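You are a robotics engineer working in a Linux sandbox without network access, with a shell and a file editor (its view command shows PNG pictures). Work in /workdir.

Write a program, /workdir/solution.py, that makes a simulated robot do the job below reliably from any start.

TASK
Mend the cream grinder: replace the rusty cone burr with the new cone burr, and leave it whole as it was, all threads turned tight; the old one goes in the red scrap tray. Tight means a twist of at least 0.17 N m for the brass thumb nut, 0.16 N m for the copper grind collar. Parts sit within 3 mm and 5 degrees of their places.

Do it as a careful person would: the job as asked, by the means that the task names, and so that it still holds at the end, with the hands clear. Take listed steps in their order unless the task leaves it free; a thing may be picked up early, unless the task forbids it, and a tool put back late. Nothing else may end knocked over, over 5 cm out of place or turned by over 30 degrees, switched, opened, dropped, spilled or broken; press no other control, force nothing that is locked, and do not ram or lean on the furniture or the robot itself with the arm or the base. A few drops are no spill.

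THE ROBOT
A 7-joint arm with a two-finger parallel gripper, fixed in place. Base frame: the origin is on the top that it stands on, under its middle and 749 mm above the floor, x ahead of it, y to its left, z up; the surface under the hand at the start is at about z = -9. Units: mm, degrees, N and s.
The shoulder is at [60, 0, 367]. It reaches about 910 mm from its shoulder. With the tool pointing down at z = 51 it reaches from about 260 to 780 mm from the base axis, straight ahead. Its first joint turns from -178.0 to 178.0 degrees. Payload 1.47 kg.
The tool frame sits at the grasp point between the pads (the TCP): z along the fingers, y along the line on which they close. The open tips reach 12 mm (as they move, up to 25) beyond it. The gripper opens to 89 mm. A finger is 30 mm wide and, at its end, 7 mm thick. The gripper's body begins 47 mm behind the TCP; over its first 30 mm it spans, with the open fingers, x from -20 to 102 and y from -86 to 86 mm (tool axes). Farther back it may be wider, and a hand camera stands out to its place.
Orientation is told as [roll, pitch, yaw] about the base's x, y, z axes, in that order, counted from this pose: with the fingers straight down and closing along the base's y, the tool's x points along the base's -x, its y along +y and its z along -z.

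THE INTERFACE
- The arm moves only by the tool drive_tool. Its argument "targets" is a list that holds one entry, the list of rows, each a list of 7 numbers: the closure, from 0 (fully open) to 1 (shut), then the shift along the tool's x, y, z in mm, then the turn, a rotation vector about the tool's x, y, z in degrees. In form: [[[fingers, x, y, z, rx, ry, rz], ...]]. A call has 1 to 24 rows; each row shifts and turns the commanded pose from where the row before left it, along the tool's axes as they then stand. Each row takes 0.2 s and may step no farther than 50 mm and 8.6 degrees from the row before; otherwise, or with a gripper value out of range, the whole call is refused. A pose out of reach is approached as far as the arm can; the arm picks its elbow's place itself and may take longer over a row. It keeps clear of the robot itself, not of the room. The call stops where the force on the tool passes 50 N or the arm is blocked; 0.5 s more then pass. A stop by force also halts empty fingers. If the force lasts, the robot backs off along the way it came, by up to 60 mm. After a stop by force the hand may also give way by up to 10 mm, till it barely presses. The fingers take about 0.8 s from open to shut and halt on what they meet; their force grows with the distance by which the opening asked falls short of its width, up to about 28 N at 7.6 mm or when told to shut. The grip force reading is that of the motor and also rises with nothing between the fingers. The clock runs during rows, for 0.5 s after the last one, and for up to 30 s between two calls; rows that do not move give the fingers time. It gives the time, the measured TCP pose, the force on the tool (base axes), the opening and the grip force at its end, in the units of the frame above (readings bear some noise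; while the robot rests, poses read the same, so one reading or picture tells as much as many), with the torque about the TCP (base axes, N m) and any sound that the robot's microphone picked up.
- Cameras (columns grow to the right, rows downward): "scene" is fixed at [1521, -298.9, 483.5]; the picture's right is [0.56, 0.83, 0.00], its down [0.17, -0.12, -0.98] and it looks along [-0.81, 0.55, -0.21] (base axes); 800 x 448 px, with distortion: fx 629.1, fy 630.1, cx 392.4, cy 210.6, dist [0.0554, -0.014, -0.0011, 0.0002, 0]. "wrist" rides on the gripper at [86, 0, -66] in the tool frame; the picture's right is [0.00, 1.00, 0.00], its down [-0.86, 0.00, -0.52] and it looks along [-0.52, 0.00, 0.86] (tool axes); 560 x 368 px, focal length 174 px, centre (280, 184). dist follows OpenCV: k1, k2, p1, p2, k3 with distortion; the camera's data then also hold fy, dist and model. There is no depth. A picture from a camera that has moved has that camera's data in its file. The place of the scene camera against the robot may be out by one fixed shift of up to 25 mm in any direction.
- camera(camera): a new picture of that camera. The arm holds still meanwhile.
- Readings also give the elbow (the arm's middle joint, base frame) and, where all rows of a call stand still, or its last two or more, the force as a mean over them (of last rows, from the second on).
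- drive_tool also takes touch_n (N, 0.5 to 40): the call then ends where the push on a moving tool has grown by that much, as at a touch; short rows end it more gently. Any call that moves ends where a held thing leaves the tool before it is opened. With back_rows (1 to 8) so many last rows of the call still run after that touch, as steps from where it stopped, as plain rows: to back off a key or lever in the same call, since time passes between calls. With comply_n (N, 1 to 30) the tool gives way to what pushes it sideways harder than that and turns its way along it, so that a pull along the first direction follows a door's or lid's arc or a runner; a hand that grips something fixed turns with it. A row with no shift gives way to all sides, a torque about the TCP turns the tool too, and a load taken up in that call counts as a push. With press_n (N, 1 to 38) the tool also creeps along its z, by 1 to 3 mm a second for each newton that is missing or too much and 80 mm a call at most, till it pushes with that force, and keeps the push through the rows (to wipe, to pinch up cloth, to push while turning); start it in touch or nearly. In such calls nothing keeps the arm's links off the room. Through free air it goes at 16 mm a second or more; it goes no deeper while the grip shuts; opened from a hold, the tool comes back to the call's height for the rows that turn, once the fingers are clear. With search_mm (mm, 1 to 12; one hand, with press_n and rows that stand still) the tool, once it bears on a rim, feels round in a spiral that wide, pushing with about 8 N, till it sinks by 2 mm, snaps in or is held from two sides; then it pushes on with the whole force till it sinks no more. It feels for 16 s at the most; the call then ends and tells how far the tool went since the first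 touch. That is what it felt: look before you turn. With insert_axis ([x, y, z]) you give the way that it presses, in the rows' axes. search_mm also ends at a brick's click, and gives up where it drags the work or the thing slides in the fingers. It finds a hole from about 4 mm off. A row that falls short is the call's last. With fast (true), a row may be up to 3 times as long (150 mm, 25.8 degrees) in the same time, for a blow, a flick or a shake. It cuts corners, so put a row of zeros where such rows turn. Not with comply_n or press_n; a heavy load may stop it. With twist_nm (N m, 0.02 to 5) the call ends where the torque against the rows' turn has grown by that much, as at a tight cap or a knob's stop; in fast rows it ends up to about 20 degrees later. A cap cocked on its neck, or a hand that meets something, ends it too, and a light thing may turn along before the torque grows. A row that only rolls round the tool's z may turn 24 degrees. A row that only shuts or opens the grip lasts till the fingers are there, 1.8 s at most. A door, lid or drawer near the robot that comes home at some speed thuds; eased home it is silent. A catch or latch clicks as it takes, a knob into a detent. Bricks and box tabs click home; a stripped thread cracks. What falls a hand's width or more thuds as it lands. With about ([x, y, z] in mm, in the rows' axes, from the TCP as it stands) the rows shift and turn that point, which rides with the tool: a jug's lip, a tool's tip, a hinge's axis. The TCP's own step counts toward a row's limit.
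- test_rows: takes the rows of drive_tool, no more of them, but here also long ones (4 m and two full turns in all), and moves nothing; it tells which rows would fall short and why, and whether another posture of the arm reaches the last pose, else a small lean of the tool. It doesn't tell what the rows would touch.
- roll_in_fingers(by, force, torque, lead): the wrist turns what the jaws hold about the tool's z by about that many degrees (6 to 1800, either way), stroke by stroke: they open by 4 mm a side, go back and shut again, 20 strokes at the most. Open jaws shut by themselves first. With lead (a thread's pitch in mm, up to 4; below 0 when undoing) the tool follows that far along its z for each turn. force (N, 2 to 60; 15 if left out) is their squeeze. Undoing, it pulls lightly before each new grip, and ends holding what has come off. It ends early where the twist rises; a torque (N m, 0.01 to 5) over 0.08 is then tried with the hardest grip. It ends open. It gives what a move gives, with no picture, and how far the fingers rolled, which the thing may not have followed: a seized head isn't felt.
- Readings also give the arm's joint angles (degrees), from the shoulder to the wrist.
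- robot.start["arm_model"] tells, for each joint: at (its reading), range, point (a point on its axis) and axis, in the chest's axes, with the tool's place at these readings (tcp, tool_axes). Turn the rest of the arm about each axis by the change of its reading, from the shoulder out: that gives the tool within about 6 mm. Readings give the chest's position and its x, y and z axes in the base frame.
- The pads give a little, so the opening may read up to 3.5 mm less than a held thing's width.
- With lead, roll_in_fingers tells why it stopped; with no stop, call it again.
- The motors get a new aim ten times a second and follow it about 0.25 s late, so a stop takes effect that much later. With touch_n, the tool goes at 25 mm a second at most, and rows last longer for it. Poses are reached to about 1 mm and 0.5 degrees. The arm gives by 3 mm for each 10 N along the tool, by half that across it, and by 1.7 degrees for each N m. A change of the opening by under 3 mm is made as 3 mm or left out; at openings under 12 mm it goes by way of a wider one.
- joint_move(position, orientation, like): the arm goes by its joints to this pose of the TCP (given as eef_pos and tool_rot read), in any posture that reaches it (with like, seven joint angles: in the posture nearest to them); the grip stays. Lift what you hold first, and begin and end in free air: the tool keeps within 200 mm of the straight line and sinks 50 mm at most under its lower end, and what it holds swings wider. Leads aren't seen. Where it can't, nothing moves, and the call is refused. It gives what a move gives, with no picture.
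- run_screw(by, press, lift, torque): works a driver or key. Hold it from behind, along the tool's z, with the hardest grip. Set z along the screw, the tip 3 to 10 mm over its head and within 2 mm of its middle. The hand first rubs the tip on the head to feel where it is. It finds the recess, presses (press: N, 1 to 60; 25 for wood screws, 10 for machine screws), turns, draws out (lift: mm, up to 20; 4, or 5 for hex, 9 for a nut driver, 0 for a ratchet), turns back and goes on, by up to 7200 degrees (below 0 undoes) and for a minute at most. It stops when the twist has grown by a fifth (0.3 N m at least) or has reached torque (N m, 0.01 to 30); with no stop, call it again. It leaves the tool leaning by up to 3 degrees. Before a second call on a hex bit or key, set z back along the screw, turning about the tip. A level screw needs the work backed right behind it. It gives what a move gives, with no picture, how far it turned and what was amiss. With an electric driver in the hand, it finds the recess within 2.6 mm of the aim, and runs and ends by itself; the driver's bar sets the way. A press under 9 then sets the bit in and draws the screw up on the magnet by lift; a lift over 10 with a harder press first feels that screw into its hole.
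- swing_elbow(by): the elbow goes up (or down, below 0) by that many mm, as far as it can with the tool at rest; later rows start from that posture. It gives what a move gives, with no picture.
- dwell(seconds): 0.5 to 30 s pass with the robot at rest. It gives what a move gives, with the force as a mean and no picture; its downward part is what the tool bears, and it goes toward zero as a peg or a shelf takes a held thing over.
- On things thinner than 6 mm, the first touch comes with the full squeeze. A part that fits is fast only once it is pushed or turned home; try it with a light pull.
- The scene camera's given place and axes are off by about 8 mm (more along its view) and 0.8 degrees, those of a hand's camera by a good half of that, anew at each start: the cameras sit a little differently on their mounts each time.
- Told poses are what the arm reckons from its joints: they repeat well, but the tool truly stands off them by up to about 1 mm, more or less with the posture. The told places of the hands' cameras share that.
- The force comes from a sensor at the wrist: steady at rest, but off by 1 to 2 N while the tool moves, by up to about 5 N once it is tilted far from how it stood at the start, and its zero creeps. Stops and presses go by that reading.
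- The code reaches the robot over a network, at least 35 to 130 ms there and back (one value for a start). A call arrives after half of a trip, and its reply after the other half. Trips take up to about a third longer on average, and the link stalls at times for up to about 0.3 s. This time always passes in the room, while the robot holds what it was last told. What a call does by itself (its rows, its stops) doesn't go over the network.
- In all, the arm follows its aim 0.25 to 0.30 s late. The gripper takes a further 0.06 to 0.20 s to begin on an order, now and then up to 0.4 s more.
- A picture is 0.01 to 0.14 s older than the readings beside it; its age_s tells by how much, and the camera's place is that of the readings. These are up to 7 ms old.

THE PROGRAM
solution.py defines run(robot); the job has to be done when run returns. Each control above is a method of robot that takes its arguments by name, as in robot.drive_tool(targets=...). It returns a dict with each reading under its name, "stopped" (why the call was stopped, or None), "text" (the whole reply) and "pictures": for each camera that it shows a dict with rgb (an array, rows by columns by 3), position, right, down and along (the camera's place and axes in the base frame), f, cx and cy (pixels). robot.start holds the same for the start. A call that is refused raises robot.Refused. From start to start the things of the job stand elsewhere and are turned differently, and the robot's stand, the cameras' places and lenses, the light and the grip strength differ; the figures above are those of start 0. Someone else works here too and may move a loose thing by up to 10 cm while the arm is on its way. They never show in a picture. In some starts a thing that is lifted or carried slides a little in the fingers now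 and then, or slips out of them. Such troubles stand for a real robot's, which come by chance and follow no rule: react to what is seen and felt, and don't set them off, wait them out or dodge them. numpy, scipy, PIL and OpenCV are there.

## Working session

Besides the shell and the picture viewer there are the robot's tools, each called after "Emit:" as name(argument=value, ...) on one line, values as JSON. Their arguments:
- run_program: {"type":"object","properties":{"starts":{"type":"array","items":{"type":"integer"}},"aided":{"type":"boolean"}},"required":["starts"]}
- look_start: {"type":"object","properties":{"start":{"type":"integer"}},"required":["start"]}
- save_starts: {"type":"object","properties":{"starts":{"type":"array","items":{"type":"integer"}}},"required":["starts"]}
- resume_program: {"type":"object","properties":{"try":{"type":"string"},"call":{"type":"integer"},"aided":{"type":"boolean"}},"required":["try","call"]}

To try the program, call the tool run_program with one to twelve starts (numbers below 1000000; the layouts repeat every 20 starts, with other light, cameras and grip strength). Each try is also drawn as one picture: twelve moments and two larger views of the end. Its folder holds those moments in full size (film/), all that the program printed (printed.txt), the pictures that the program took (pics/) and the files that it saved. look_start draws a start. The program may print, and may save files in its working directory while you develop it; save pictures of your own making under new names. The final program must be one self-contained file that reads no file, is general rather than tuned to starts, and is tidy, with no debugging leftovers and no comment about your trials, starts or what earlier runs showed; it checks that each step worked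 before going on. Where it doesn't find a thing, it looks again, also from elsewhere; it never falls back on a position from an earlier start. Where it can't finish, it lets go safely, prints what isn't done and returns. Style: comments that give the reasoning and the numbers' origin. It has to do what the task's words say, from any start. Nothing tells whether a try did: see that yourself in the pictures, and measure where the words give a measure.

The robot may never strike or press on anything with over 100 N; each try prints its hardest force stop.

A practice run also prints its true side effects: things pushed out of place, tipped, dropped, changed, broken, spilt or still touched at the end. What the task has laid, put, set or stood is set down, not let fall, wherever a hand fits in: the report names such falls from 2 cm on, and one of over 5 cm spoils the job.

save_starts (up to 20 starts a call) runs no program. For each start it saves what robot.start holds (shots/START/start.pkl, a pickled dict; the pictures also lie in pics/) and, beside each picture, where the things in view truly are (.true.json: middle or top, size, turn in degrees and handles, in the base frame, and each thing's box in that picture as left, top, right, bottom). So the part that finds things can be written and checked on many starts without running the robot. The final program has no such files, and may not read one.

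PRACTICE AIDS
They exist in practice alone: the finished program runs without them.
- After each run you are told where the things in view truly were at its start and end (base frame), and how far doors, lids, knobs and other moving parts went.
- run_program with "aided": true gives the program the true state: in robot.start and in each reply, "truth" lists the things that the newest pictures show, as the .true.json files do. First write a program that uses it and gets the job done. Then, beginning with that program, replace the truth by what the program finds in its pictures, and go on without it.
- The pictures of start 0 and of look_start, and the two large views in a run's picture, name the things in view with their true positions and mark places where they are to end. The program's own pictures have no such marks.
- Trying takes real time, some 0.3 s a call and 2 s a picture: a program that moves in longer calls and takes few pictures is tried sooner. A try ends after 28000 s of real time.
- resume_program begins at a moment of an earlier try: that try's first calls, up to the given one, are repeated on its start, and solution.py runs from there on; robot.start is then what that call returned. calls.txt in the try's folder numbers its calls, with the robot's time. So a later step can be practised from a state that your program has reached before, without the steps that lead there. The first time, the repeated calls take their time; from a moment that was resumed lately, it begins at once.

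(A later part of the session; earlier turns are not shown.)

```bash
cd /workdir/dev; cat src/10_arm.py
```

```text
# ---------------------------------------------------------------- the arm

FINGERS_DOWN = np.diag([-1.0, 1.0, -1.0])
SHOULDER = np.array([60.0, 0.0, 367.0])
MAST_SIDE = 100.0  # some 8 degrees further round to the left, the upper arm meets the robot's mast
CAMERA = np.array([86.0, 0.0, -66.0])  # in the tool's frame
FULL_OPENING = 89.0
MAX_ROWS = 24
ROW_SHIFT, ROW_TURN, ROW_ROLL = 45.0, 8.4, 23.5  # just inside drive_tool's limits


def tip_reach(opening):
    """How far the tips stand beyond the TCP: the fingers swing forward as they shut."""
    return float(np.interp(opening, [0, 20, 36, 58, 75, 89], [24.3, 25.3, 24.5, 21.6, 17.5, 12.2]))


def azimuth(p):
    return bearing(p - SHOULDER)


def hand(heading, lean=(0, 0, 0)):
    """Tool axes: fingers down with the camera on the side `heading`, then leant over."""
    return rot(lean) @ rot(UP * (heading + 180)) @ FINGERS_DOWN


def heading_and_lean(axes):
    lean = swing(-UP, axes[:, 2])
    return bearing(rot(-lean) @ axes[:, 0]), lean


def outward_lean(p, angle):
    """The lean that points the fingers away from the robot, which lengthens its reach."""
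    return np.cross(compass(azimuth(p)), UP) * angle


@cache
def hand_points(opening):
    """Points on the hull of fingers, body, camera and flange, in the tool's frame."""
    tip, half = tip_reach(opening), opening / 2
    points = []
    for back, thick in ((0, 7), (11, 7), (13, 14), (28, 14), (44, 15), (56, 26), (70, 42), (95, 42)):
        across = [side * (half + t) for side in (-1, 1) for t in (0, thick / 2, thick)]
        points.append(lattice(np.linspace(-15, 15, 5), across, [tip - back]))
    for z, depth, width in ((-47, 20, 52), (-77, 22, 58), (-105, 34, 55), (-130, 38, 45)):
        points.append(lattice([-depth, 0, depth], np.linspace(-width, width, 7), [z]))
    points.append(lattice([68, 86, 104], [-18, 0, 18], [-46, -66, -88]))
    points += [45 * compass(np.arange(0, 360, 30)) + UP * z for z in (-155, -190, -225, -260)]
    return np.vstack(points)


class Kinematics:
    """The arm's chain, to foresee its reach and where its links will be."""

    def __init__(self, model, chest):
        self.zero = np.array(model["at"])
        self.low, self.high = np.array(model["range"]).T
        self.points = np.array(model["point"]) + chest
        self.axes = np.array(model["axis"])
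        self.tcp = np.array(model["tcp"]) + chest
        self.tool = np.array(model["tool_axes"]).T

    def forward(self, q):
        turn, shift = np.eye(3), np.zeros(3)
        points, axes = [], []
        for point, axis, change in zip(self.points, self.axes, q - self.zero):
            points.append(turn @ point + shift)
            axes.append(turn @ axis)
            turn = turn @ rot(axis * change)
            shift = points[-1] - turn @ point
        return turn @ self.tcp + shift, turn @ self.tool, np.array(points), np.array(axes)

    def solve(self, p, axes, q):
        """Joint angles near q that reach the pose with a little to spare, or None."""
        spare = np.array([3, 3, 3, 3, 3, 3, 4.0])
        # The elbow is straight at about 23 degrees, and is not to come near that.
        low = np.maximum(self.low + spare, [-999, -999, -999, 33, -999, -999, -999])
        for _ in range(30):
            now, now_axes, points, joint_axes = self.forward(q)
            error = np.r_[(p - now) / 300, np.radians(rotvec(axes @ now_axes.T))]
            if np.linalg.norm(error) < 0.006:
                return q
            jacobian = np.vstack([np.cross(joint_axes, now - points).T / 300, joint_axes.T])
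            step = jacobian.T @ np.linalg.solve(jacobian @ jacobian.T + 1e-3 * np.eye(6), error)
            step = np.degrees(step) / max(1, np.abs(step).max() / 0.5)
            q = np.clip(q + step, low, self.high - spare)
        return None

    def elbow_up(self, p, axes):
        """The plain posture for a pose: elbow up, in the plane through shoulder and wrist."""
        toward = azimuth(p - 250 * axes[:, 2])
        roll = np.clip(wrap(toward - heading_and_lean(axes)[0]), -165, 165)
        return self.solve(p, axes, np.array([toward, 25, 0, 105, 0, 60, roll], float))

    def link_points(self, q):
        """Points along the middle of the upper arm and of the forearm, which widens toward the wrist."""
        joints, axes = self.forward(q)[2:]
        forearm = [np.linspace(joints[3], joints[5] + aside * axes[5], 12) for aside in (-60, 0, 60)]
        return np.vstack([np.linspace(joints[1], joints[3], 5)[3:], *forearm])


class Arm:
    """Moves given as poses in the base frame, on top of drive_tool's relative rows."""

    def __init__(self, robot):
        self.robot = robot
        self.thud = False  # whether something has been heard to fall
        self.read(robot.start)
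        self.chain = Kinematics(robot.start["arm_model"], robot.start["chest position"])
        self.aim, self.aim_axes = self.p, self.axes  # the commanded pose
        self.closure = float(np.clip(1 - self.opening / FULL_OPENING, 0, 1))

    def read(self, reply):
        self.p = np.array(reply["eef_pos"], float)
        self.axes = Rotation.from_euler("xyz", reply["tool_rot"], degrees=True).as_matrix() @ FINGERS_DOWN
        self.q = np.array(reply["joint angles"], float)
        self.force = np.array(reply.get("mean force", reply["ft_force"]), float)
        self.twist = reply["torque"][2]
        self.opening = reply["opening"]
        self.squeeze = reply["gripper_force"]
        text = reply.get("text", "")
        self.stopped = reply["stopped"] or ("out of reach" if "out of reach" in text else "")
        self.thud |= "thud" in text

    def order(self, control, **arguments):
        try:
            self.read(control(**arguments))
        except self.robot.Refused as refusal:
            raise Trouble(f"a move was refused ({refusal})") from refusal

    def drive(self, steps, **guards):
        """Run steps (shift, turn) in the tool's axes. True if they ran to their end."""
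        for first in range(0, len(steps), MAX_ROWS):
            batch = np.array(steps[first:first + MAX_ROWS], float)
            rows = [[self.closure, *step] for step in batch.tolist()]
            self.order(self.robot.drive_tool, targets=[rows], **guards)
            self.follow_aim(batch)
            if self.stopped:
                return False
        return True

    def follow_aim(self, steps):
        """Keep track of the commanded pose, from which the next rows will start."""
        halted = re.search(r"row (\d+)", self.stopped)
        last = int(halted.group(1)) if halted else None
        for number, step in enumerate(steps[:last], 1):
            shift, share = self.aim_axes @ step[:3], 1.0
            if number == last:
                share = (self.p - self.aim) @ shift / max(shift @ shift, 1e-6)
            self.aim = self.aim + share * shift
            self.aim_axes = self.aim_axes @ rot(np.clip(share, 0, 1) * step[3:])
        reset = self.stopped and "row's line" not in self.stopped
        if reset or np.linalg.norm(self.aim - self.p) > 10:
            self.aim, self.aim_axes = self.p, self.axes

    def is_at(self, p, axes):
        return np.linalg.norm(self.p - p) < 4 and np.linalg.norm(rotvec(self.axes @ axes.T)) < 2.5

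    def settle(self):
        """In free air the tool is at its aim, give or take half a millimetre of scatter."""
        gap = self.p - self.aim
        self.aim = self.aim + gap * (1.0 if np.linalg.norm(gap) > 1.6 else 0.35)
        gap = rotvec(self.axes @ self.aim_axes.T)
        self.aim_axes = rot(gap * (1.0 if np.linalg.norm(gap) > 0.9 else 0.25)) @ self.aim_axes

    def through(self, poses, pace=ROW_SHIFT, rest=0, **guards):
        """Go straight from pose to pose, `pace` mm a row, then stand for `rest` rows."""
        steps, p, axes = [], self.aim, self.aim_axes
        for goal, goal_axes in poses:
            shift, turn = goal - p, rotvec(axes.T @ goal_axes)
            count = int(max(np.linalg.norm(shift) / pace, np.linalg.norm(turn) / ROW_TURN)) + 1
            for _ in range(count):
                steps.append(np.r_[axes.T @ shift, turn] / count)
                axes = axes @ rot(turn / count)
            p = goal
        return self.drive(steps + [np.zeros(6)] * rest, **guards)

    def can_follow(self, poses):
        """Ask the robot whether its joints, as they now stand, allow a way through these poses."""
        poses = [(self.aim, self.aim_axes), *poses[::-(len(poses) // MAX_ROWS + 1)][::-1]]
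        rows = [np.r_[self.closure, (goal - p) @ axes, rotvec(axes.T @ goal_axes)].tolist()
                for (p, axes), (goal, goal_axes) in zip(poses, poses[1:])]
        try:
            return not self.robot.test_rows(targets=[rows])["text"].startswith("would fall short")
        except self.robot.Refused:
            return False

    def move(self, p, axes=None, **options):
        return self.through([(p, self.aim_axes if axes is None else axes)], **options)

    def roll(self, angle, pitch=0.0, sink=0.0, pace=ROW_ROLL, rest=0, **guards):
        """Turn about the tool's z (clockwise from above is positive), following a thread of this pitch."""
        count = int(abs(angle) / pace) + 1
        step = np.array([0, 0, pitch / 360, 0, 0, 1]) * angle / count
        first = [np.array([0, 0, sink, 0, 0, 0])] if sink else []
        return self.drive(first + [step] * count + [np.zeros(6)] * rest, **guards)

    @property
    def heading(self):
        return heading_and_lean(self.aim_axes)[0]

    @property
    def wound(self):
        """How far the hand is rolled clockwise from the middle of the last joint's range."""
        return wrap(azimuth(self.aim) - self.heading - self.q[6]) + self.q[6]

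    def set_opening(self, opening):
        """Have the fingers go to this opening during the next move."""
        self.closure = float(np.clip(1 - opening / FULL_OPENING, 0, 1))

    def fingers(self, opening):
        self.set_opening(opening)
        return self.drive([np.zeros(6)] * 4)  # the extra rows allow for a gripper that starts late

    def raise_elbow(self):
        """Bring the elbow as high as it will go, with the tool at rest. True if nothing stopped it."""
        self.order(self.robot.swing_elbow, by=400)
        return not self.stopped

    def swing_to(self, p, axes):
        """Go by the joints into the plain posture. The tool sags on the way: use it high up."""
        posture = self.chain.elbow_up(p, axes)
        if posture is None:
            raise Trouble("a pose is out of the arm's reach")
        angles = Rotation.from_matrix(axes @ FINGERS_DOWN).as_euler("xyz", degrees=True)
        self.order(self.robot.joint_move, position=p.tolist(), orientation=angles.tolist(), like=posture.tolist())
        self.aim, self.aim_axes = p, axes
        self.settle()


class HeightMap:
    """The top of whatever stands on the table, on a grid about the robot."""

    CELL, HALF = 4.0, 1200.0

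    def __init__(self, table):
        ticks = np.arange(-self.HALF, self.HALF, self.CELL)
        self.x, self.y = np.meshgrid(ticks, ticks)
        self.top = np.full(self.x.shape, table, np.float32)

    def local(self, centre, yaw):
        """The cells' coordinates in a frame at `centre`, turned by `yaw`."""
        (c, s, _), dx, dy = compass(yaw), self.x - centre[0], self.y - centre[1]
        return c * dx + s * dy, c * dy - s * dx

    def add(self, cells, top):
        self.top = np.where(cells, np.maximum(self.top, top), self.top).astype(np.float32)

    def add_box(self, centre, yaw, size, top):
        u, v = self.local(centre, yaw)
        self.add((abs(u) < size[0] / 2) & (abs(v) < size[1] / 2), top)

    def add_post(self, centre, radius, top):
        self.add(np.hypot(self.x - centre[0], self.y - centre[1]) < radius, top)

    def widened(self, by):
        size = 2 * int(round(by / self.CELL)) + 1
        return cv2.dilate(self.top, cv2.getStructuringElement(cv2.MORPH_ELLIPSE, (size, size)))

    def lookup(self, grid, points):
        cells = np.rint((points[..., :2] + self.HALF) / self.CELL).astype(int).clip(0, len(grid) - 1)
        return grid[cells[..., 1], cells[..., 0]]


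class Planner:
    """Checks poses and finds ways for the hand and the arm's links over a height map."""

    LINK_RADIUS = 52.0
    WRIST_BACK = 247.0  # from the TCP back to the wrist's middle

    def __init__(self, arm, heights):
        self.arm, self.heights = arm, heights
        self.tight = heights.widened(4)
        self.roomy = heights.widened(16)
        # On the table only the robot's column and mast are taller than this, and it avoids those by itself.
        self.for_links = np.minimum(heights.widened(40), 270)

    def headroom(self, grid, points):
        return float((points[..., 2] - self.heights.lookup(grid, points)).min())

    def reaches(self, p, axes):
        wrist = p - self.WRIST_BACK * axes[:, 2] - SHOULDER
        if np.linalg.norm(wrist) < 260 or np.linalg.norm(wrist[:2]) < 225:  # the arm would fold onto itself
            return False
        q = self.arm.chain.elbow_up(p, axes)
        return q is not None and self.links_clear(q)

    def links_clear(self, q):
        return self.headroom(self.for_links, self.arm.chain.link_points(q)) > self.LINK_RADIUS

    def first_brush(self, poses):
        """The index of the first of these poses at which the wandering elbow brings a link near something, if any."""
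        q = self.arm.q
        for index, (p, axes) in enumerate(poses):
            q = self.arm.chain.solve(p, axes, q)
            if q is None or not self.links_clear(q):
                return None if q is None else index
        return None

    def allows(self, p, axes, hull, margin=0.0):
        """Whether the arm can stand at this pose with `hull` (tool frame) clear of everything."""
        clear = self.headroom(self.roomy if margin else self.tight, p + hull @ axes.T) >= margin
        return clear and self.reaches(p, axes)

    def within_reach(self, p, axes):
        """The point p, drawn in or pushed out as far as the wrist needs at that height."""
        wrist = p - self.WRIST_BACK * axes[:, 2] - SHOULDER
        out = np.hypot(wrist[0], wrist[1])
        # Upper arm and forearm span 640 mm; the wrist's own offset adds or takes the rest.
        farthest = np.sqrt(max(640.0 ** 2 - wrist[2] ** 2, 0)) + 50 * -axes[2, 2]
        return p + at_height(wrist, 0) / out * (np.clip(out, 270, farthest) - out)

    def arch(self, goal, goal_axes, height):
        """Poses up to `height`, round the shoulder to above the goal, and down to it."""
        start, start_axes = self.arm.aim, self.arm.aim_axes
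        ends = []
        for p, axes in ((start, start_axes), (goal, goal_axes)):
            heading, lean = heading_and_lean(axes)
            top = self.within_reach(at_height(p, height), axes) if height > p[2] + 1 else p
            # The last joint cannot pass the side that faces the robot, so the
            # heading is counted from the outward direction and never wrapped.
            toward = azimuth(top - self.WRIST_BACK * axes[:, 2])
            roll = wrap(heading - toward)
            if not ends:
                roll = wrap(roll + self.arm.q[6]) - self.arm.q[6]
            # The lean turns along with the heading, so that what is held at a slant stays upright.
            lean = rot(-UP * heading) @ lean
            ends.append(np.r_[azimuth(top), level_distance(top, SHOULDER), top[2], toward + roll, lean])
        change = ends[1] - ends[0]
        length = np.linalg.norm([np.radians(change[0]) * max(ends[0][1], ends[1][1]), *change[1:3]])
        count = int(max(length / ROW_SHIFT, 1.05 * np.linalg.norm(change[3:]) / ROW_TURN)) + 2
        poses = [(at_height(SHOULDER + s[1] * compass(s[0]), s[2]), hand(s[3], rot(UP * s[3]) @ s[4:]))
                 for s in np.linspace(*ends, count)]
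        if np.linalg.norm(poses[0][0] - start) < 1:
            poses = poses[1:]
        if np.linalg.norm(poses[-1][0] - goal) > 1e-3:
            poses.append((goal, goal_axes))
        return poses

    def passable(self, poses, hull, berth):
        start, goal = self.arm.aim, poses[-1][0]
        p, checks = start, []
        for next_p, axes in poses:
            count = int(np.linalg.norm(next_p - p) / 20) + 2
            checks += [(between, axes) for between in np.linspace(p, next_p, count)[1:]]
            p = next_p
        first, last = start + hull @ self.arm.aim_axes.T, goal + hull @ poses[-1][1].T
        # Near its ends and straight above them, a way may be as tight as the ends themselves are.
        least = min(0, self.headroom(self.tight, first), self.headroom(self.tight, last)) - 0.1
        for p, axes in checks:
            points = p + hull @ axes.T
            if any(abs(points - end).max() < 45 or level_distance(points, end).max() < 3 for end in (first, last)):
                if self.headroom(self.tight, points) < least:
                    return False
            elif self.headroom(self.roomy, points) < berth:
                return False
        return all(self.reaches(p, axes) for p, axes in checks[2::3])

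    def route(self, goal, goal_axes, hull, berth=14.0):
        """The lowest way to a pose that passes `berth` above everything, or None."""
        lowest = min(self.arm.aim[2], goal[2])
        if level_distance(self.arm.aim, goal) > 100:
            # Low things may have been moved since they were seen, so long ways pass over them all.
            lowest = max(lowest, self.heights.top.min() + 52 - (hull @ goal_axes.T)[:, 2].min())
        for height in np.arange(lowest, 480, 30):
            poses = self.arch(goal, goal_axes, height)
            if self.passable(poses, hull, berth):
                return poses
        return None
```

```bash
cd /workdir/dev; cat src/60_job.py; cat data.py; cat build.sh
```

```text
# ---------------------------------------------------------------- the repair

WIND = 140.0  # how far the hand rolls to either side in a screwing stroke
COAXINGS = 4  # how often a part that sticks is helped before it is taken out again


class Mender(Handler):
    """Takes the grinder apart, swaps the burr and puts it together again."""

    def __init__(self, robot):
        super().__init__(robot)
        self.slots = 0.0  # the direction of the neck's two slots, against the grinder's yaw
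        self.idle_twist = 0.0  # what the torque sensor reads with the fingers open

    def sides_for(self, part, turning):
        """How the hand may be turned at the grinder: wound up for a thread, along the slots for the ring."""
        if part is RING:
            return [wrap(self.bench.yaw + self.slots - azimuth(self.bench.axis), 180)]
        return [turning * WIND] if part.pitch else self.sides(part)

    def over_grinder(self, part):
        """Go above the topmost part, wherever the grinder now is."""
        bench = self.bench
        for _ in range(3):
            if not self.hover(part, bench.seat(part), bench.stack_top(), self.sides_for(part, -1)):
                raise OutOfReach("the grinder cannot be reached")
            view = self.look()
            if self.sight_grinder(view):
                return view
            self.follow_grinder()
        raise Trouble("the grinder is not as it was left")

    def regrip(self, part, wound, rise):
        """Let go of a threaded part that stands `rise` over its seat, roll the hand back and grip again."""
        arm, pose = self.arm, Pose.upright(self.bench.seat(part).at(rise))
        goal, axes = part.grip(pose, azimuth(pose.foot) - wound)
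        self.held, self.bench.fitted[part] = None, rise
        arm.fingers(part.width + 12)
        arm.roll(wound - arm.wound, sink=arm.aim[2] - goal[2])
        if level_distance(goal, arm.aim) > 0.9 or angle_between(arm.aim_axes[:, 2], -UP) > 0.7:
            arm.move(goal, axes)
        self.idle_twist = arm.twist
        self.shut_on(part, pose)

    def comes_away(self):
        """A light pull, which tells a part that is loose from one that its thread holds."""
        free = self.arm.move(self.arm.aim + 6 * UP, pace=1, touch_n=4)
        self.check_hold()
        return free

    def unscrew(self, part):
        arm, rise = self.arm, self.bench.fitted[part]
        if rise > 1:  # a part that has dropped onto its thread binds until it has been turned in a little
            arm.roll(23, part.pitch, pace=12, twist_nm=0.08)
        for _ in range(14):
            wound = arm.wound
            arm.roll(-WIND - wound, part.pitch)
            rise = min(rise + part.pitch * (wound - arm.wound) / 360, part.thread)
            if self.comes_away():
                return
            self.regrip(part, WIND, rise)
        self.let_go(part.gape)
        raise Trouble(f"the {part.name} does not come off")

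    def take_fitted(self, part):
        bench = self.bench
        view = self.over_grinder(part)
        tabs = self.tab_bearing(view, bench.seat(part)) if part is RING else None
        if tabs is not None:
            self.slots = wrap(tabs - bench.yaw, 180)
        self.grip(part, Pose.upright(bench.seat(part).at(bench.fitted[part])))
        if part.pitch:
            self.unscrew(part)
        return True

    def take(self, part):
        """End with the part in the fingers, held from above and clear of everything."""
        if self.held is part and self.holds_askew():
            self.park()
            self.bench.lose(part, self.bench.loose[part].foot)
        for _ in range(5):
            if self.held is part:
                return
            self.make_handy(part)
            if self.take_fitted(part) if part in self.bench.fitted else self.take_loose(part):
                self.lift_clear()
        raise Trouble(f"the {part.name} cannot be got hold of")

    def take_off(self, part):
        if part in self.bench.lost:
            self.make_handy(part)
        if part not in self.bench.loose or level_distance(self.bench.loose[part].foot, self.bench.axis) < 110:
            self.take(part)
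            taken_from = -self.arm.wound
            self.park()
            if part.slant:
                self.way_back = (-self.arm.wound, taken_from)

    def in_tray(self, part):
        origin, yaw = self.bench.panels["tray"]
        if part not in self.bench.loose:
            return False
        middle = (self.bench.loose[part].at(part.shape.height / 2) - origin) @ rot(UP * yaw)
        return bool((abs(middle[:2]) < np.array(TRAY_SIZE) / 2 - 10).all())

    def sight_tray(self):
        """See where the tray is now, first from short of its last place and then from further off."""
        bench = self.bench
        origin = bench.panels["tray"][0]
        view = self.look_at(origin - 70 * compass(azimuth(origin)), 170, 0)
        if not (view and bench.find_panel("tray", [view])):
            del bench.panels["tray"]
            bench.views = []
            bench.take_in(self.look_round(origin, 300))
            self.find_panels()

    def scrap(self, part):
        """Stand the old burr in the middle of the tray."""
        bench = self.bench
        self.find(part)
        if self.in_tray(part):
            return
        self.take(part)
        self.sight_tray()
        planner, hull = self.planner(), hand_points(part.width + 34)
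        middle = bench.panels["tray"][0] + TRAY_FLOOR * UP
        for p, axes in self.placings(part, self.in_hand, middle, leeway=part.steady):
            if planner.allows(p, axes, hull) and planner.allows(p + 45 * UP, axes, hull):
                self.set_down(p, axes)
                self.examine(part, bench.loose[part].at(part.shape.height / 2))
                if not self.in_tray(part):
                    raise Trouble(f"the {part.name} is not in the tray")
                return
        raise OutOfReach("the scrap tray cannot be reached")

    def check_scrap(self, part):
        """See that the old burr is still in the tray, and put it back if it is not."""
        self.sight_tray()
        if part in self.bench.loose:
            self.examine(part, self.bench.loose[part].at(part.shape.height / 2))
        self.scrap(part)

    def sight_held(self, view):
        """How far the upright part has slid down in the fingers, as the picture shows it."""
        arm, part, pose = self.arm, self.held, self.held_pose()
        if part.squash:
            view = view.squashed(pose.foot, arm.axes[:, 1], (arm.opening + 1) / part.width)
        play = np.linspace(-1.5, 1.5, 7) if part.pieces else [0]  # of a pile only the loose lid shows
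        shifts = lattice(play, play, np.arange(-22, 12, 0.25))
        scores = part.shape.agreement(pose, [view], shifts, blur=0.7)
        return -shifts[scores.argmax(), 2] if scores.max() > 0.7 * PART_SCORE else 0.0

    def allow_for_slide(self, slide):
        if abs(slide) > 1.4:  # less than that is within the camera's error
            self.in_hand = Pose(self.in_hand.at(-slide), self.in_hand.axis)

    def offer(self, part):
        """Bring the held part over its seat. The TCP's place when the part is home."""
        arm, bench = self.arm, self.bench
        for _ in range(3):
            above = at_height(bench.axis, bench.stack_top() + 25)
            view = self.peer_under([(above - axes @ self.in_hand.foot, axes)
                                    for _, axes in self.grips(part, bench.seat(part), self.sides_for(part, 1))])
            if not view:
                self.park()  # with empty fingers the arm can change its posture
                raise OutOfReach("the grinder cannot be reached")
            self.allow_for_slide(self.sight_held(view))
            if not self.sight_grinder(view, 3 if part.slant else 0):  # a view from far aside is less exact
                self.follow_grinder()
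                continue
            turn = wrap(bench.yaw + self.slots - arm.heading - self.tabs, 180) if part is RING else 0
            axes = part.grip(bench.seat(part), arm.heading + turn)[1]
            home = bench.seat(part).foot - axes @ self.in_hand.foot
            clear = home[2] + bench.stack_top() + 20 - bench.seat(part).foot[2]
            arm.move(at_height(home, max(arm.aim[2], clear)), axes, pace=20)
            self.check_hold()
            return home
        raise Trouble("the grinder is not as it was left")

    def coax(self, part, attempt):
        """Help a part that has stopped short: by light pushes, and after those by feeling round."""
        arm, still, down = self.arm, [np.zeros(6)] * 4, (-self.arm.aim_axes[2]).tolist()
        if attempt == COAXINGS - 1:
            arm.drive(still, press_n=7, search_mm=3, insert_axis=down)
        elif part is RING and attempt != 1:  # rocking lets its tabs find the slots
            arm.drive(still + [np.r_[np.zeros(5), turn] for turn in [1.0] * 4 + [-1.0] * 8 + [1.0] * 4], press_n=4)
        else:  # a chamfer pushes the part toward the middle, and the hand goes with that
            idle = arm.force
            arm.drive(still, press_n=5 + attempt, insert_axis=down)
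            aside = at_height(arm.force - idle, 0)
            arm.move(arm.aim + 1.5 * UP + unit(aside) * (np.linalg.norm(aside) > 1))
        self.lower(arm.aim - 45 * UP, 45)
        self.check_hold()

    def insert(self, part):
        """Lower the held part onto its seat, or onto the start of its thread."""
        bench = self.bench
        home = self.offer(part)
        rest = bench.seat(part).foot[2] + part.thread
        self.lower(home - 9 * UP, bench.stack_top() - bench.seat(part).foot[2] + 14)
        if abs(self.held_pose().foot[2] - rest) < 1.4:
            return
        self.check_hold()
        for attempt in range(COAXINGS + 1):
            self.allow_for_slide(self.sight_held(self.look()))
            if self.held_pose().foot[2] - rest < 2.2:  # whatever it can catch on is at least 3 mm higher
                return
            if attempt < COAXINGS:
                self.coax(part, attempt)
        # It may sit askew in the fingers by now, so it is stood down to be taken afresh.
        self.lift_clear()
        self.park()
        raise Trouble(f"the {part.name} does not go into its place")

    def run_down(self, part):
        """Turn a part down its thread until the twist begins to rise."""
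        arm, turned, caught = self.arm, 0.0, False
        for _ in range(14):
            if not caught:
                arm.move(arm.aim - 1.2 * UP)  # about 3 N, so that the thread takes
            wound = arm.wound
            arm.roll(WIND - wound, part.pitch, pace=12, twist_nm=0.08)
            turned += arm.wound - wound
            rise = max(part.thread - part.pitch * turned / 360, 0)
            # Knurls shifting on the pads can end a stroke too, so an early stop counts only if it comes again.
            if "torque" in arm.stopped and (rise < 0.3 * part.pitch or arm.wound - wound < 40):
                return rise
            caught = caught or not self.comes_away()
            if not caught:
                turned, rise = 0.0, part.thread
                self.lower(arm.aim - 12 * UP, 12)
            self.regrip(part, -WIND, rise)
        return None

    def tighten(self, part):
        """Turn by small steps, reading the twist at rest, to well over what is asked.

        A stop by twist is no use here: the hand springs back after it and would undo the thread.
        """
        for margin in (1.6, 1.3, 1.15):  # a weak grip slides round before the full twist, and then less has to do
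            self.regrip(part, -30, 0)
            for _ in range(24):
                self.arm.roll(3, part.pitch, rest=1)
                if self.arm.twist - self.idle_twist > margin * part.tight:
                    return True
        return False

    def sits_right(self, part, views):
        """Whether the pictures show the part level and down on its seat."""
        bench = self.bench
        bench.forget(part)
        seat, below = bench.seat(part), [bench.stack()]
        shifts = np.arange(-2, 12, 0.7)[:, None] * UP
        pose = Pose.upright(seat.foot + shifts[part.shape.agreement(seat, views, shifts, 0.7, below).argmax()])
        pose = part.shape.refine(pose, views, [0.5 * EX, 0.5 * EY, 2 * UP], [EX, EY], below)
        score = part.shape.agreement(pose, views, around=below)[0]
        bench.fitted[part] = 0.0
        return (score > PART_SCORE and is_whole(part, pose, views, bench.grey)
                and np.linalg.norm(pose.foot - seat.foot) < 2.5 and pose.tilt < 4)

    def fit(self, part):
        arm, bench = self.arm, self.bench
        self.make_handy(part)
        if part in bench.fitted and not part.pitch:  # it has been found in its place
            return
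        self.take(part)
        self.insert(part)
        bench.fitted[part] = part.thread
        left = self.run_down(part) if part.pitch else 0
        # A thread that binds with half of it still to go is crossed, and must not be forced.
        fast = not part.pitch or left is not None and left < part.thread / 2 and self.tighten(part)
        self.let_go(part.gape, bench.stack_top() + 40 - arm.p[2])
        if not fast:
            raise Trouble(f"the {part.name} does not screw down")
        view, top = self.look(), at_height(bench.axis, bench.stack_top())
        self.sight_grinder(view)
        if not (self.sits_right(part, [view]) or self.sits_right(part, self.look_round(top, 50))):
            bench.axis = at_height(top, bench.z)  # a part that sits askew is no guide to the axis
            bench.lose(part, top)
            raise Trouble(f"the {part.name} does not sit right")

    def persist(self, step, *part):
        """Do a step, and when it goes wrong, go at it again from how things then are."""
        for tries_left in reversed(range(4)):
            try:
                return step(*part)
            except Trouble as trouble:
                if not tries_left:
                    raise
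                print(f"Trying again: {trouble}.")
                if part and part[0] in self.bench.loose and not self.held:
                    self.bench.lose(part[0], self.bench.loose[part[0]].foot)

    def fetch(self, part):
        """Find the spare and, if the arm can get at it yet, stand it in easy reach."""
        if self.held:
            self.park()
        if part not in self.bench.lost and part not in self.bench.loose:
            self.bench.lose(part, self.bench.panels.get("card", [self.bench.axis])[0])
        try:
            self.make_handy(part)
        except OutOfReach:  # there will be more room for the forearm once the grinder is apart
            if self.held:
                raise

    def withdraw(self):
        """Put down whatever is in the fingers, and lift the hand clear."""
        arm = self.arm
        if self.held:
            try:
                self.park()
            except Trouble:
                if self.held:  # whatever is under it will have to do
                    self.lower(at_height(arm.aim, self.bench.z), 40)
                    self.let_go(FULL_OPENING)
        if self.bench:
            self.travel([(at_height(self.bench.axis, self.OVERHEAD), hand(azimuth(self.bench.axis)))])

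    def uncover(self, part):
        """Find a piece of the pile, and lift it off any piece that it still rides on and hides."""
        bench = self.bench
        if self.held:
            self.park()
        self.find(part)
        if part in bench.loose and part.shape.surface(bench.loose[part])[:, 2].min() > bench.z + 30:
            rim = bench.loose[part].at(8)  # each piece plugs this deep into the next
            bench.lost.update((piece, rim) for piece in PILE.pieces if piece in bench.lost)
            self.make_handy(part)

    def piecemeal(self, steps):
        """The steps that are left, with the pile's pieces found from the top down and handled one by one."""
        bench = self.bench
        near = bench.loose[PILE].foot if PILE in bench.loose else bench.lost.get(PILE, bench.axis)
        bench.forget(PILE)
        bench.lost.update(dict.fromkeys(PILE.pieces, near))
        spelt_out = [("find the {}", self.uncover, piece) for piece in reversed(PILE.pieces)]
        for words, step, part in steps:
            pieces = part.pieces[::-1] if step == self.take_off else part.pieces
            spelt_out += [(words, step, piece) for piece in pieces or [part]]
        return spelt_out

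    def mend(self):
        """Work through the repair as far as it goes. What is left undone, in words."""
        steps = [("find the grinder and the scrap tray", self.survey),
                 ("find the {}", self.fetch, NEW),  # before anything is taken apart
                 *[("take off the {}", self.take_off, part) for part in reversed(COVERING)],
                 ("put the {} in the scrap tray", self.scrap, RUSTY),
                 *[("fit the {}", self.fit, part) for part in (NEW, *COVERING)],
                 ("see that the {} is still in the tray", self.check_scrap, RUSTY)]
        while steps:
            try:
                self.persist(*steps[0][1:])
                del steps[0]
            except Trouble as trouble:
                if steps[0][-1] is not PILE or self.held:
                    print(f"Giving up: {trouble}.")
                    break
                print(f"Going on piece by piece: {trouble}.")
                steps = self.piecemeal(steps)
        undone = [words.format(*(each.name for each in part)) for words, _, *part in steps]
        try:
            self.persist(self.withdraw)
        except Trouble:
            undone.append("lift the hand clear")
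        return undone


def run(robot):
    undone = Mender(robot).mend()
    print(f"Not done: {'; '.join(undone)}." if undone else "The grinder is mended.")
import glob,pickle,types,numpy as np,cv2
from PIL import Image
import core
def rundir(i):
    return sorted(glob.glob(f'/workdir/runs/0[01][019]_start{i}'))[-1]
def load(f): return pickle.load(open(f,'rb'))
def pics(i,tag): return [load(f) for f in sorted(glob.glob(rundir(i)+f'/p*_{tag}.pkl'))]
def view(P,mount=np.zeros(6)):
    return core.View(P,mount,types.SimpleNamespace(p=np.array(P['p']),axes=P['R'],opening=P['opening']))
def crop(v,c,half,zoom,pts=(),label='',mask=False):
    c=np.rint(v.project(np.array(c,float))).astype(int); im=v.rgb*(0.6+0.4*v.open[...,None]) if mask else v.rgb
    im=np.pad(im.astype(np.uint8),((400,400),(400,400),(0,0))); c=np.clip(c,-200,[760,560])
    im=im[c[1]+400-half:c[1]+400+half,c[0]+400-half:c[0]+400+half]
    im=cv2.resize(im,None,fx=zoom,fy=zoom,interpolation=cv2.INTER_CUBIC)
    for P,col in zip(pts,[(0,255,0),(255,0,255),(0,128,255),(255,255,0)]):
        for u in (v.project(P)-c+half+0.5)*zoom-0.5: cv2.circle(im,tuple(np.rint(u).astype(int).tolist()),0 if zoom<5 else 1,col,-1)
    if label: cv2.putText(im,label,(3,14),0,0.45,(0,0,0),3); cv2.putText(im,label,(3,14),0,0.45,(255,255,0),1)
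    return im
def grid(ims,c,out='/workdir/v/s.png'):
    ims=list(ims)
    while len(ims)%c: ims.append(ims[0]*0)
    Image.fromarray(np.vstack([np.hstack(ims[i:i+c]) for i in range(0,len(ims),c)])).save(out)
np.set_printoptions(precision=2,suppress=True,linewidth=200)
PARTS={p.name:p for p in (core.LID,core.BELLOWS,core.HOPPER,core.COLLAR,core.RING,core.NUT,core.RUSTY,core.NEW,core.PILE)}
def rp(run,pat): return [load(f) for f in sorted(glob.glob(sorted(glob.glob(f'/workdir/runs/*{run}'))[-1]+f'/p{pat}.pkl'))]
def pn(run,n): return rp(run,f'{n:03d}_*')[0]
def V(P): return view(P,P['mount'])
def bench_of(P):
    b=core.Bench.__new__(core.Bench); B=P['bench']; b.axis=B['axis']; b.z=b.axis[2]; b.yaw=B['yaw']; b.grey=B['grey']; b.fitted={PARTS[n]:(B['fitted'][n] if isinstance(B['fitted'],dict) else 0.) for n in B['fitted']}; b.lost={PARTS[n]:v for n,v in B.get('lost',{}).items()}
    b.loose={PARTS[n]:core.Pose(*v) for n,v in B['loose'].items()}; b.panels=B['panels']; return b
def held_of(P): return PARTS[P['held']],core.Pose(*P['in_hand']).carried_by(P['p'],P['R'])
def job_at(run,n):
    """A Mender in the state of picture n of a run."""
    d=sorted(glob.glob(f'/workdir/runs/*{run}'))[-1]; P=pn(run,n); j=core.Mender(types.SimpleNamespace(start=load(d+'/start.pkl'))); j.mount=P['mount']
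    S=rp(run,'*turn_overhead')[-3:]+rp(run,'*survey'); b=bench_of(P); j.bench=core.Bench([view(Q,j.mount) for Q in S],b.axis)
    for k in ('fitted','loose','panels','yaw','lost'): setattr(j.bench,k,getattr(b,k))
    put(j,P['p'],P['R']); j.arm.opening=P['opening']
    if P['held']: j.held=PARTS[P['held']]; j.in_hand=core.Pose(*P['in_hand'])
    return j
def put(j,p,R): a=j.arm; a.p=a.aim=p; a.axes=a.aim_axes=R; a.q=a.chain.elbow_up(p,R)
def hmap(j,half=140):
    H=j.bench.heights(); c=((j.bench.axis[:2]+1200)/4).astype(int)
    return cv2.applyColorMap(np.sqrt(np.clip(H.top-j.bench.z,0,255)*255).astype(np.uint8)[c[1]-half:c[1]+half,c[0]-half:c[0]+half],cv2.COLORMAP_JET)[::-1,:,::-1]
#!/bin/bash
# core.py = all sources; solution.py = all sources + optional extra files
cd /workdir/dev && cat src/[0-9]*.py > core.py
if [ "$1" != "core" ]; then cat core.py "$@" > ../solution.py; fi
```

```bash
cd /workdir/dev; cat src/40_look.py
```

```text
# ---------------------------------------------------------------- looking and getting about

# Least agreement of outline and picture that counts as seeing a thing. The real
# thing scores 0.45 to 0.9, chance edges seldom as much as 0.3.
GRINDER_SCORE, PART_SCORE = 0.33, 0.32


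class Lookout:
    """Carries the hand camera about and keeps the picture of the bench up to date."""

    OVERHEAD = 395.0  # a height for the TCP that clears everything on the table

    def __init__(self, robot):
        self.robot, self.arm = robot, Arm(robot)
        self.mount = np.zeros(6)
        self.bench = None
        self.held, self.in_hand = None, None  # the part in the fingers and its pose in the tool's frame
        self.grip_width = 0.0

    def look(self):
        return View(self.robot.camera(camera="wrist")["pictures"]["wrist"], self.mount, self.arm)

    def hull(self, opening):
        """Points on the hand and its load, with the fingers anywhere on their way to this opening."""
        if self.held:
            return np.vstack([hand_points(self.arm.opening), self.held.shape.surface(self.in_hand)])
        return np.vstack([hand_points(each) for each in set(np.linspace(self.arm.opening, opening, 3).round())])

    def planner(self, without=None):
        return Planner(self.arm, self.bench.heights(without))

    def held_pose(self):
        return self.in_hand.carried_by(self.arm.p, self.arm.axes)

    def check_hold(self):
        """If the fingers have lost their part, note where, and say so."""
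        arm, part = self.arm, self.held
        thud, arm.thud = arm.thud, False
        if not part or part in self.bench.lost:
            return
        # As a pile falls, the fingers may catch one of its upper pieces, and then only the sound tells.
        if "left the tool" in arm.stopped or arm.opening < self.grip_width - 7 or part.pieces and thud:
            self.bench.lose(part, arm.p)
            if not part.pieces:
                self.held = None
            raise Trouble(f"the {part.name} slipped out of the fingers")

    def follow(self, way, brush=None):
        """Go along a planned way, raising the elbow before the pose with the index `brush`. True on arrival."""
        arm, pace = self.arm, 20 if self.held else ROW_SHIFT  # slowly with a part, lest it be flung if it slips
        if brush is None or arm.through(way[:brush], pace) and arm.raise_elbow():
            arm.through(way[brush:], pace, rest=1)
        self.check_hold()
        arrived = arm.is_at(*way[-1]) and not arm.stopped
        arm.settle()
        if "force" in arm.stopped:
            raise Trouble("the hand met something on its way")
        return arrived

    def right_elbow(self, goal, goal_axes):
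        """Bring the arm into its plain posture for a pose, high up on that side of the robot.

        Moves by rows let the elbow wander off sideways, most of all on long ways and as the hand leans over.
        """
        arm, planner = self.arm, self.planner()
        # For places past the mast the elbow has to lag behind, as it does when the hand comes from further off.
        toward = MAST_SIDE - abs(azimuth(goal) - MAST_SIDE)
        p = at_height(SHOULDER + 400 * compass(toward), self.OVERHEAD)
        way = planner.route(p, hand(toward - np.clip(arm.wound, -110, 110)), self.hull(arm.opening))
        if way:
            self.follow(way)
            if arm.p[2] > self.OVERHEAD - 20:
                with suppress(Trouble):  # the present posture may still do
                    arm.swing_to(p, goal_axes if planner.reaches(p, goal_axes) else hand(toward))

    def travel(self, poses, opening=FULL_OPENING, margin=8.0, onward=()):
        """Go to the first of these poses that has a clear way; empty fingers go to `opening`. False if none has.

        The arm has to arrive in a posture from which it can go on through the poses `onward`.
        """
        arm, planner, hull = self.arm, self.planner(), self.hull(opening)
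        berth = 22 if self.held else 14  # a carried part may slide down the fingers
        may_swing = not (self.held and self.held.pieces)  # a pile would not stay upright
        tries = 4  # the arm halts by itself short of its own mast, which is not foreseen here

        def way_to(p, axes):
            way = planner.route(p, axes, hull, berth)
            return way if way and arm.can_follow([*way, *onward]) else None

        for p, axes in poses:
            if not (tries and planner.allows(p, axes, hull, margin)):
                continue
            awkward = (abs(arm.q[2]) > 55 or abs(azimuth(p) - azimuth(arm.p)) > 50
                       or angle_between(axes[:, 2], arm.axes[:, 2]) > 40 or "blocked" in arm.stopped)
            way = None if may_swing and awkward and not self.held else way_to(p, axes)
            if may_swing and not way:
                self.right_elbow(p, axes)
                may_swing, way = False, way_to(p, axes)
            if way:
                if not self.held:
                    arm.set_opening(opening)
                if self.follow(way, planner.first_brush([*way, *onward])):
                    return True
                tries -= 1
        return False

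    def look_at(self, point, distance, side):
        """A view of a point from about `distance` beyond the TCP, with the camera on that side of it."""
        choices = [(further + 1.5 * abs(lean) + 0.7 * abs(aside), further, aside, lean)
                   for further in (0, 30, 60, 100, 150) for aside in (0, -20, 20, -45, 45)
                   for lean in (0, 12, 24, 36, -12, -24) if abs(side + aside) <= 140]
        heights, poses = self.bench.known_heights(), []
        for _, further, aside, lean in sorted(choices):
            axes = hand(azimuth(point) + side + aside, outward_lean(point, lean))
            p = point - axes @ [15, 0, distance + further]
            sight_line = np.linspace(point, p + axes @ CAMERA, 20)[5:]
            if (sight_line[:, 2] > heights.lookup(heights.top, sight_line)).all():
                poses.append((p, axes))
        return self.look() if self.travel(poses, margin=15) else None

    def look_round(self, point, distance):
        """Views of a point from three sides."""
        sides = np.array([-115, 0, 115]) * (1 if self.arm.wound > 0 else -1)
        return [view for view in (self.look_at(point, distance, side) for side in sides) if view]

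    def spot_lid(self, views):
        """The likeliest place of the grinder's lid in uncalibrated views, as (score, pose)."""
        grey = table_colour(views)
        spots = lattice(np.arange(-700, 820, 4), np.arange(-760, 760, 4), [LID.seat - 5])
        spots = spots[abs(level_distance(spots, SHOULDER) - 480) < 260]
        found = [(0.0, None)]
        for view in views:
            tan = view.sees(spots + 16 * UP) & (LID.colour.fits(view.colours(spots + 16 * UP), grey) > 0)
            found += search_part(LID, [view], grey, spots[tan])[:1]
        return max(found, key=lambda result: result[0])

    def turn_overhead(self, point):
        """Three views from high over a point, which between them show the whole table."""
        side = -120 if self.arm.q[6] > 0 else 120
        self.arm.swing_to(at_height(point, self.OVERHEAD), hand(azimuth(point) + side))
        views = [self.look()]
        for _ in range(2):
            self.arm.roll(side, rest=1)
            views.append(self.look())
        return views

    def find_grinder(self):
        """Get above the grinder. The rough pose of its lid, and the views from there."""
        score, lid = self.spot_lid([View(self.robot.start["pictures"]["wrist"], arm=self.arm)])
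        vantages = [SHOULDER + 420 * compass(toward) for toward in (azimuth(self.arm.p), 20, -50, 90)]
        for _ in range(8):
            if score < 0.36 and not vantages:
                break
            above = lid.foot if score >= 0.36 else vantages.pop(0)
            views = self.turn_overhead(above)
            score, lid = self.spot_lid(views)
            if score > 0.55 and level_distance(lid.foot, above) < 50:
                return calibrate(LID.shape, lid, 6.0, views)[1], views
        raise Trouble("the grinder is nowhere to be seen")

    def survey(self):
        """Find the grinder, calibrate the hand camera on its lid, and map the table."""
        arm = self.arm
        lid, views = self.find_grinder()
        # The camera tells heights only roughly, so the shut fingers feel for the lid's knob.
        knob = lid.at(LID.shape.height + tip_reach(0))
        arm.set_opening(0)
        arm.through([(at_height(knob, self.OVERHEAD), arm.aim_axes), (knob + 22 * UP, arm.aim_axes)], rest=5)
        if arm.move(knob - 25 * UP, pace=2, touch_n=2.5):
            raise Trouble("the grinder's lid is not where it was seen")
        lid = Pose.upright(at_height(lid.foot, arm.p[2] - tip_reach(0) - LID.shape.height))
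        arm.move(arm.aim + 25 * UP)
        arm.set_opening(FULL_OPENING)
        way_round = -np.sign(arm.wound)
        for side, offset in ((120, (0, 0, 60)), (40, (30, 35, 65)), (-40, (70, -20, 65)), (-120, (0, 0, 60))):
            axes = hand(azimuth(lid.foot) + side * way_round)
            arm.move(lid.foot - axes @ offset, axes, rest=4)
            views.append(self.look())
        mount, lid = calibrate(LID.shape, lid, 0.05, views)
        if min(LID.shape.agreement(lid, [view])[0] for view in views) < 0.4:
            raise Trouble("the grinder moved while it was being measured")
        self.mount, self.bench = mount, Bench(views, lid.foot - LID.seat * UP)
        self.find_panels()

    def find_panels(self):
        """Look from high over each side of the grinder for the tray, the card and the leaflet."""
        bench = self.bench
        for toward in (0, 180, 90, -90):
            if len(bench.panels) < len(PANELS):
                bench.take_in(self.look_round(bench.axis + 220 * compass(bench.yaw + toward), 300))
        if "tray" not in bench.panels:
            raise Trouble("the scrap tray is nowhere to be seen")

    def fit_upright(self, shape, pose, views, radius):
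        """The best upright pose within `radius` of the given one, and its score."""
        step = max(1.0, radius / 45)
        steps = np.arange(-radius, radius + 0.1, step)
        shifts = lattice(steps, steps, [0])
        pose = Pose.upright(pose.foot + shifts[shape.agreement(pose, views, shifts, 0.4 + 0.3 * step).argmax()])
        pose = shape.refine(pose, views, [2 * EX, 2 * EY, 0.1 * UP], reaches=(1.5, 1.25))
        return pose, shape.agreement(pose, views)[0]

    def sight_grinder(self, view, slack=0.0):
        """Measure the grinder's axis afresh, if it is off by more than `slack`. False if it is not as expected."""
        bench = self.bench
        if self.held:
            view.mask(self.held.shape.surface(self.held_pose()))
        pose, score = self.fit_upright(*bench.stack(), [view], 5)
        if score < GRINDER_SCORE:
            return False
        # Single sightings scatter by half a millimetre, so small changes are averaged.
        change = at_height(pose.foot, bench.z) - bench.axis
        if np.linalg.norm(change) > slack:
            bench.axis = bench.axis + change * (0.6 if np.linalg.norm(change) < 1.2 else 1)
            bench.refine_yaw(view)
        return True

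    def follow_grinder(self):
        """Look for the grinder about its last place, since someone may have moved it."""
        bench = self.bench
        shape, pose = bench.stack()
        for radius in (135, 12):
            views = self.look_round(pose.at(shape.height), 110)
            pose, score = self.fit_upright(shape, pose, views, radius)
        if score < GRINDER_SCORE:
            raise Trouble("the grinder is not as it was left")
        bench.axis = at_height(pose.foot, bench.z)
        bench.yaw = bench.grinder_yaw(views)

    def resting_places(self, part, views, near, radius):
        """Scored poses of the part, on whatever it may rest on about a point, best first."""
        bench, found = self.bench, []
        for view in views:
            view.drop_long_edges(part.shape.height + 25, near)
            if "leaflet" in bench.panels:
                view.mask(bench.leaflet_points())
            for other, pose in bench.loose.items():
                view.mask(other.shape.surface(pose))

        def search(spots, tilts, weight, around):
            results = search_part(part, views, bench.grey, spots, tilts, around)
            found.extend((weight * score, pose) for score, pose in results)

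        # The fewer ways there are to rest somewhere, the fewer chance matches, and the more a match counts.
        if bench.may_be_fitted(part) and level_distance(near, bench.axis) < radius + 10:
            steps, top = np.arange(-12, 13, 2), max(bench.stack_top() - bench.z, part.seat + 9)
            search(bench.axis + lattice(steps, steps, np.arange(part.seat, top + 3, 3)), (0, 20), 1.2, [bench.stack()])
        resting, leaning = bench.supports(near, radius)
        riding = (resting + np.reshape(part.perches, (-1, 1, 1)) * UP).reshape(-1, 3)
        for low, high, around in ((PLATE_TOP - 1, NECK_TOP + 1, [bench.stack()]), (-1, 90, [])):  # on it, then round it
            for spots, tilts, weight in ((resting, (0, *part.lying), 1), (riding, (0,), 1), (leaning, (30, 60), 0.88)):
                spots = spots[(spots[:, 2] > bench.z + low) & (spots[:, 2] < bench.z + high)]
                search(promising(part, views, spots, near), tilts, weight, around)
            for view in views:
                view.mask(bench.body_points())
                for height in (2, 12):  # the corners of the grinder's black base pass for a dark part on its side
                    view.drop_border(bench.base_corners(height))
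        return sorted(found, key=lambda result: -result[0])

    def examine(self, part, near):
        """Look closely from three sides and note the part's pose. False if it is not there."""
        views = self.look_round(near, 55 + part.shape.radius)
        self.bench.lose(part, self.bench.lost.get(part, near))
        found = self.resting_places(part, views, near, 24) if len(views) > 1 else []
        if found and found[0][0] > PART_SCORE and is_whole(part, found[0][1], views, self.bench.grey):
            self.bench.note(part, found[0][1])
        return part not in self.bench.lost

    def find(self, part):
        """If a part is lost, search for it, first about where it last was and then all over the table."""
        bench, near, tried = self.bench, self.bench.lost.get(part), []
        if near is None:
            return
        if level_distance(near, bench.axis) < 30:
            with suppress(Trouble):  # the mishap may have shifted the grinder, or the part may hide it
                self.follow_grinder()
            if self.examine(part, at_height(bench.axis, max(bench.stack_top(), bench.z + part.seat))):
                return
        places = at_height(near, bench.z) + 220 * lattice(range(-5, 6), range(-5, 6), [0])
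        places = places[(bench.lookup(bench.table_top, *places.T[:2]) > 0.5)
                        & (abs(level_distance(places, SHOULDER) - 500) < 350)]
        places = sorted((place for place in places if abs(azimuth(place) - azimuth(bench.axis)) < 90),
                        key=lambda place: level_distance(place, near))
        for place in places[:1] if part.pieces else places:  # a pile does not get far in one piece
            over_plate = PLATE_TOP * (level_distance(place, bench.axis) < 70)
            views = self.look_round(place + over_plate * UP, 185 - over_plate / 2)
            for score, pose in self.resting_places(part, views, place, 150)[:6] if len(views) > 1 else []:
                middle = pose.at(part.shape.height / 2)
                if score > 0.75 * PART_SCORE and all(np.linalg.norm(middle - other) > 20 for other in tried):
                    tried.append(middle)
                    if self.examine(part, middle):
                        return
        raise Trouble(f"the {part.name} is nowhere to be seen")
```

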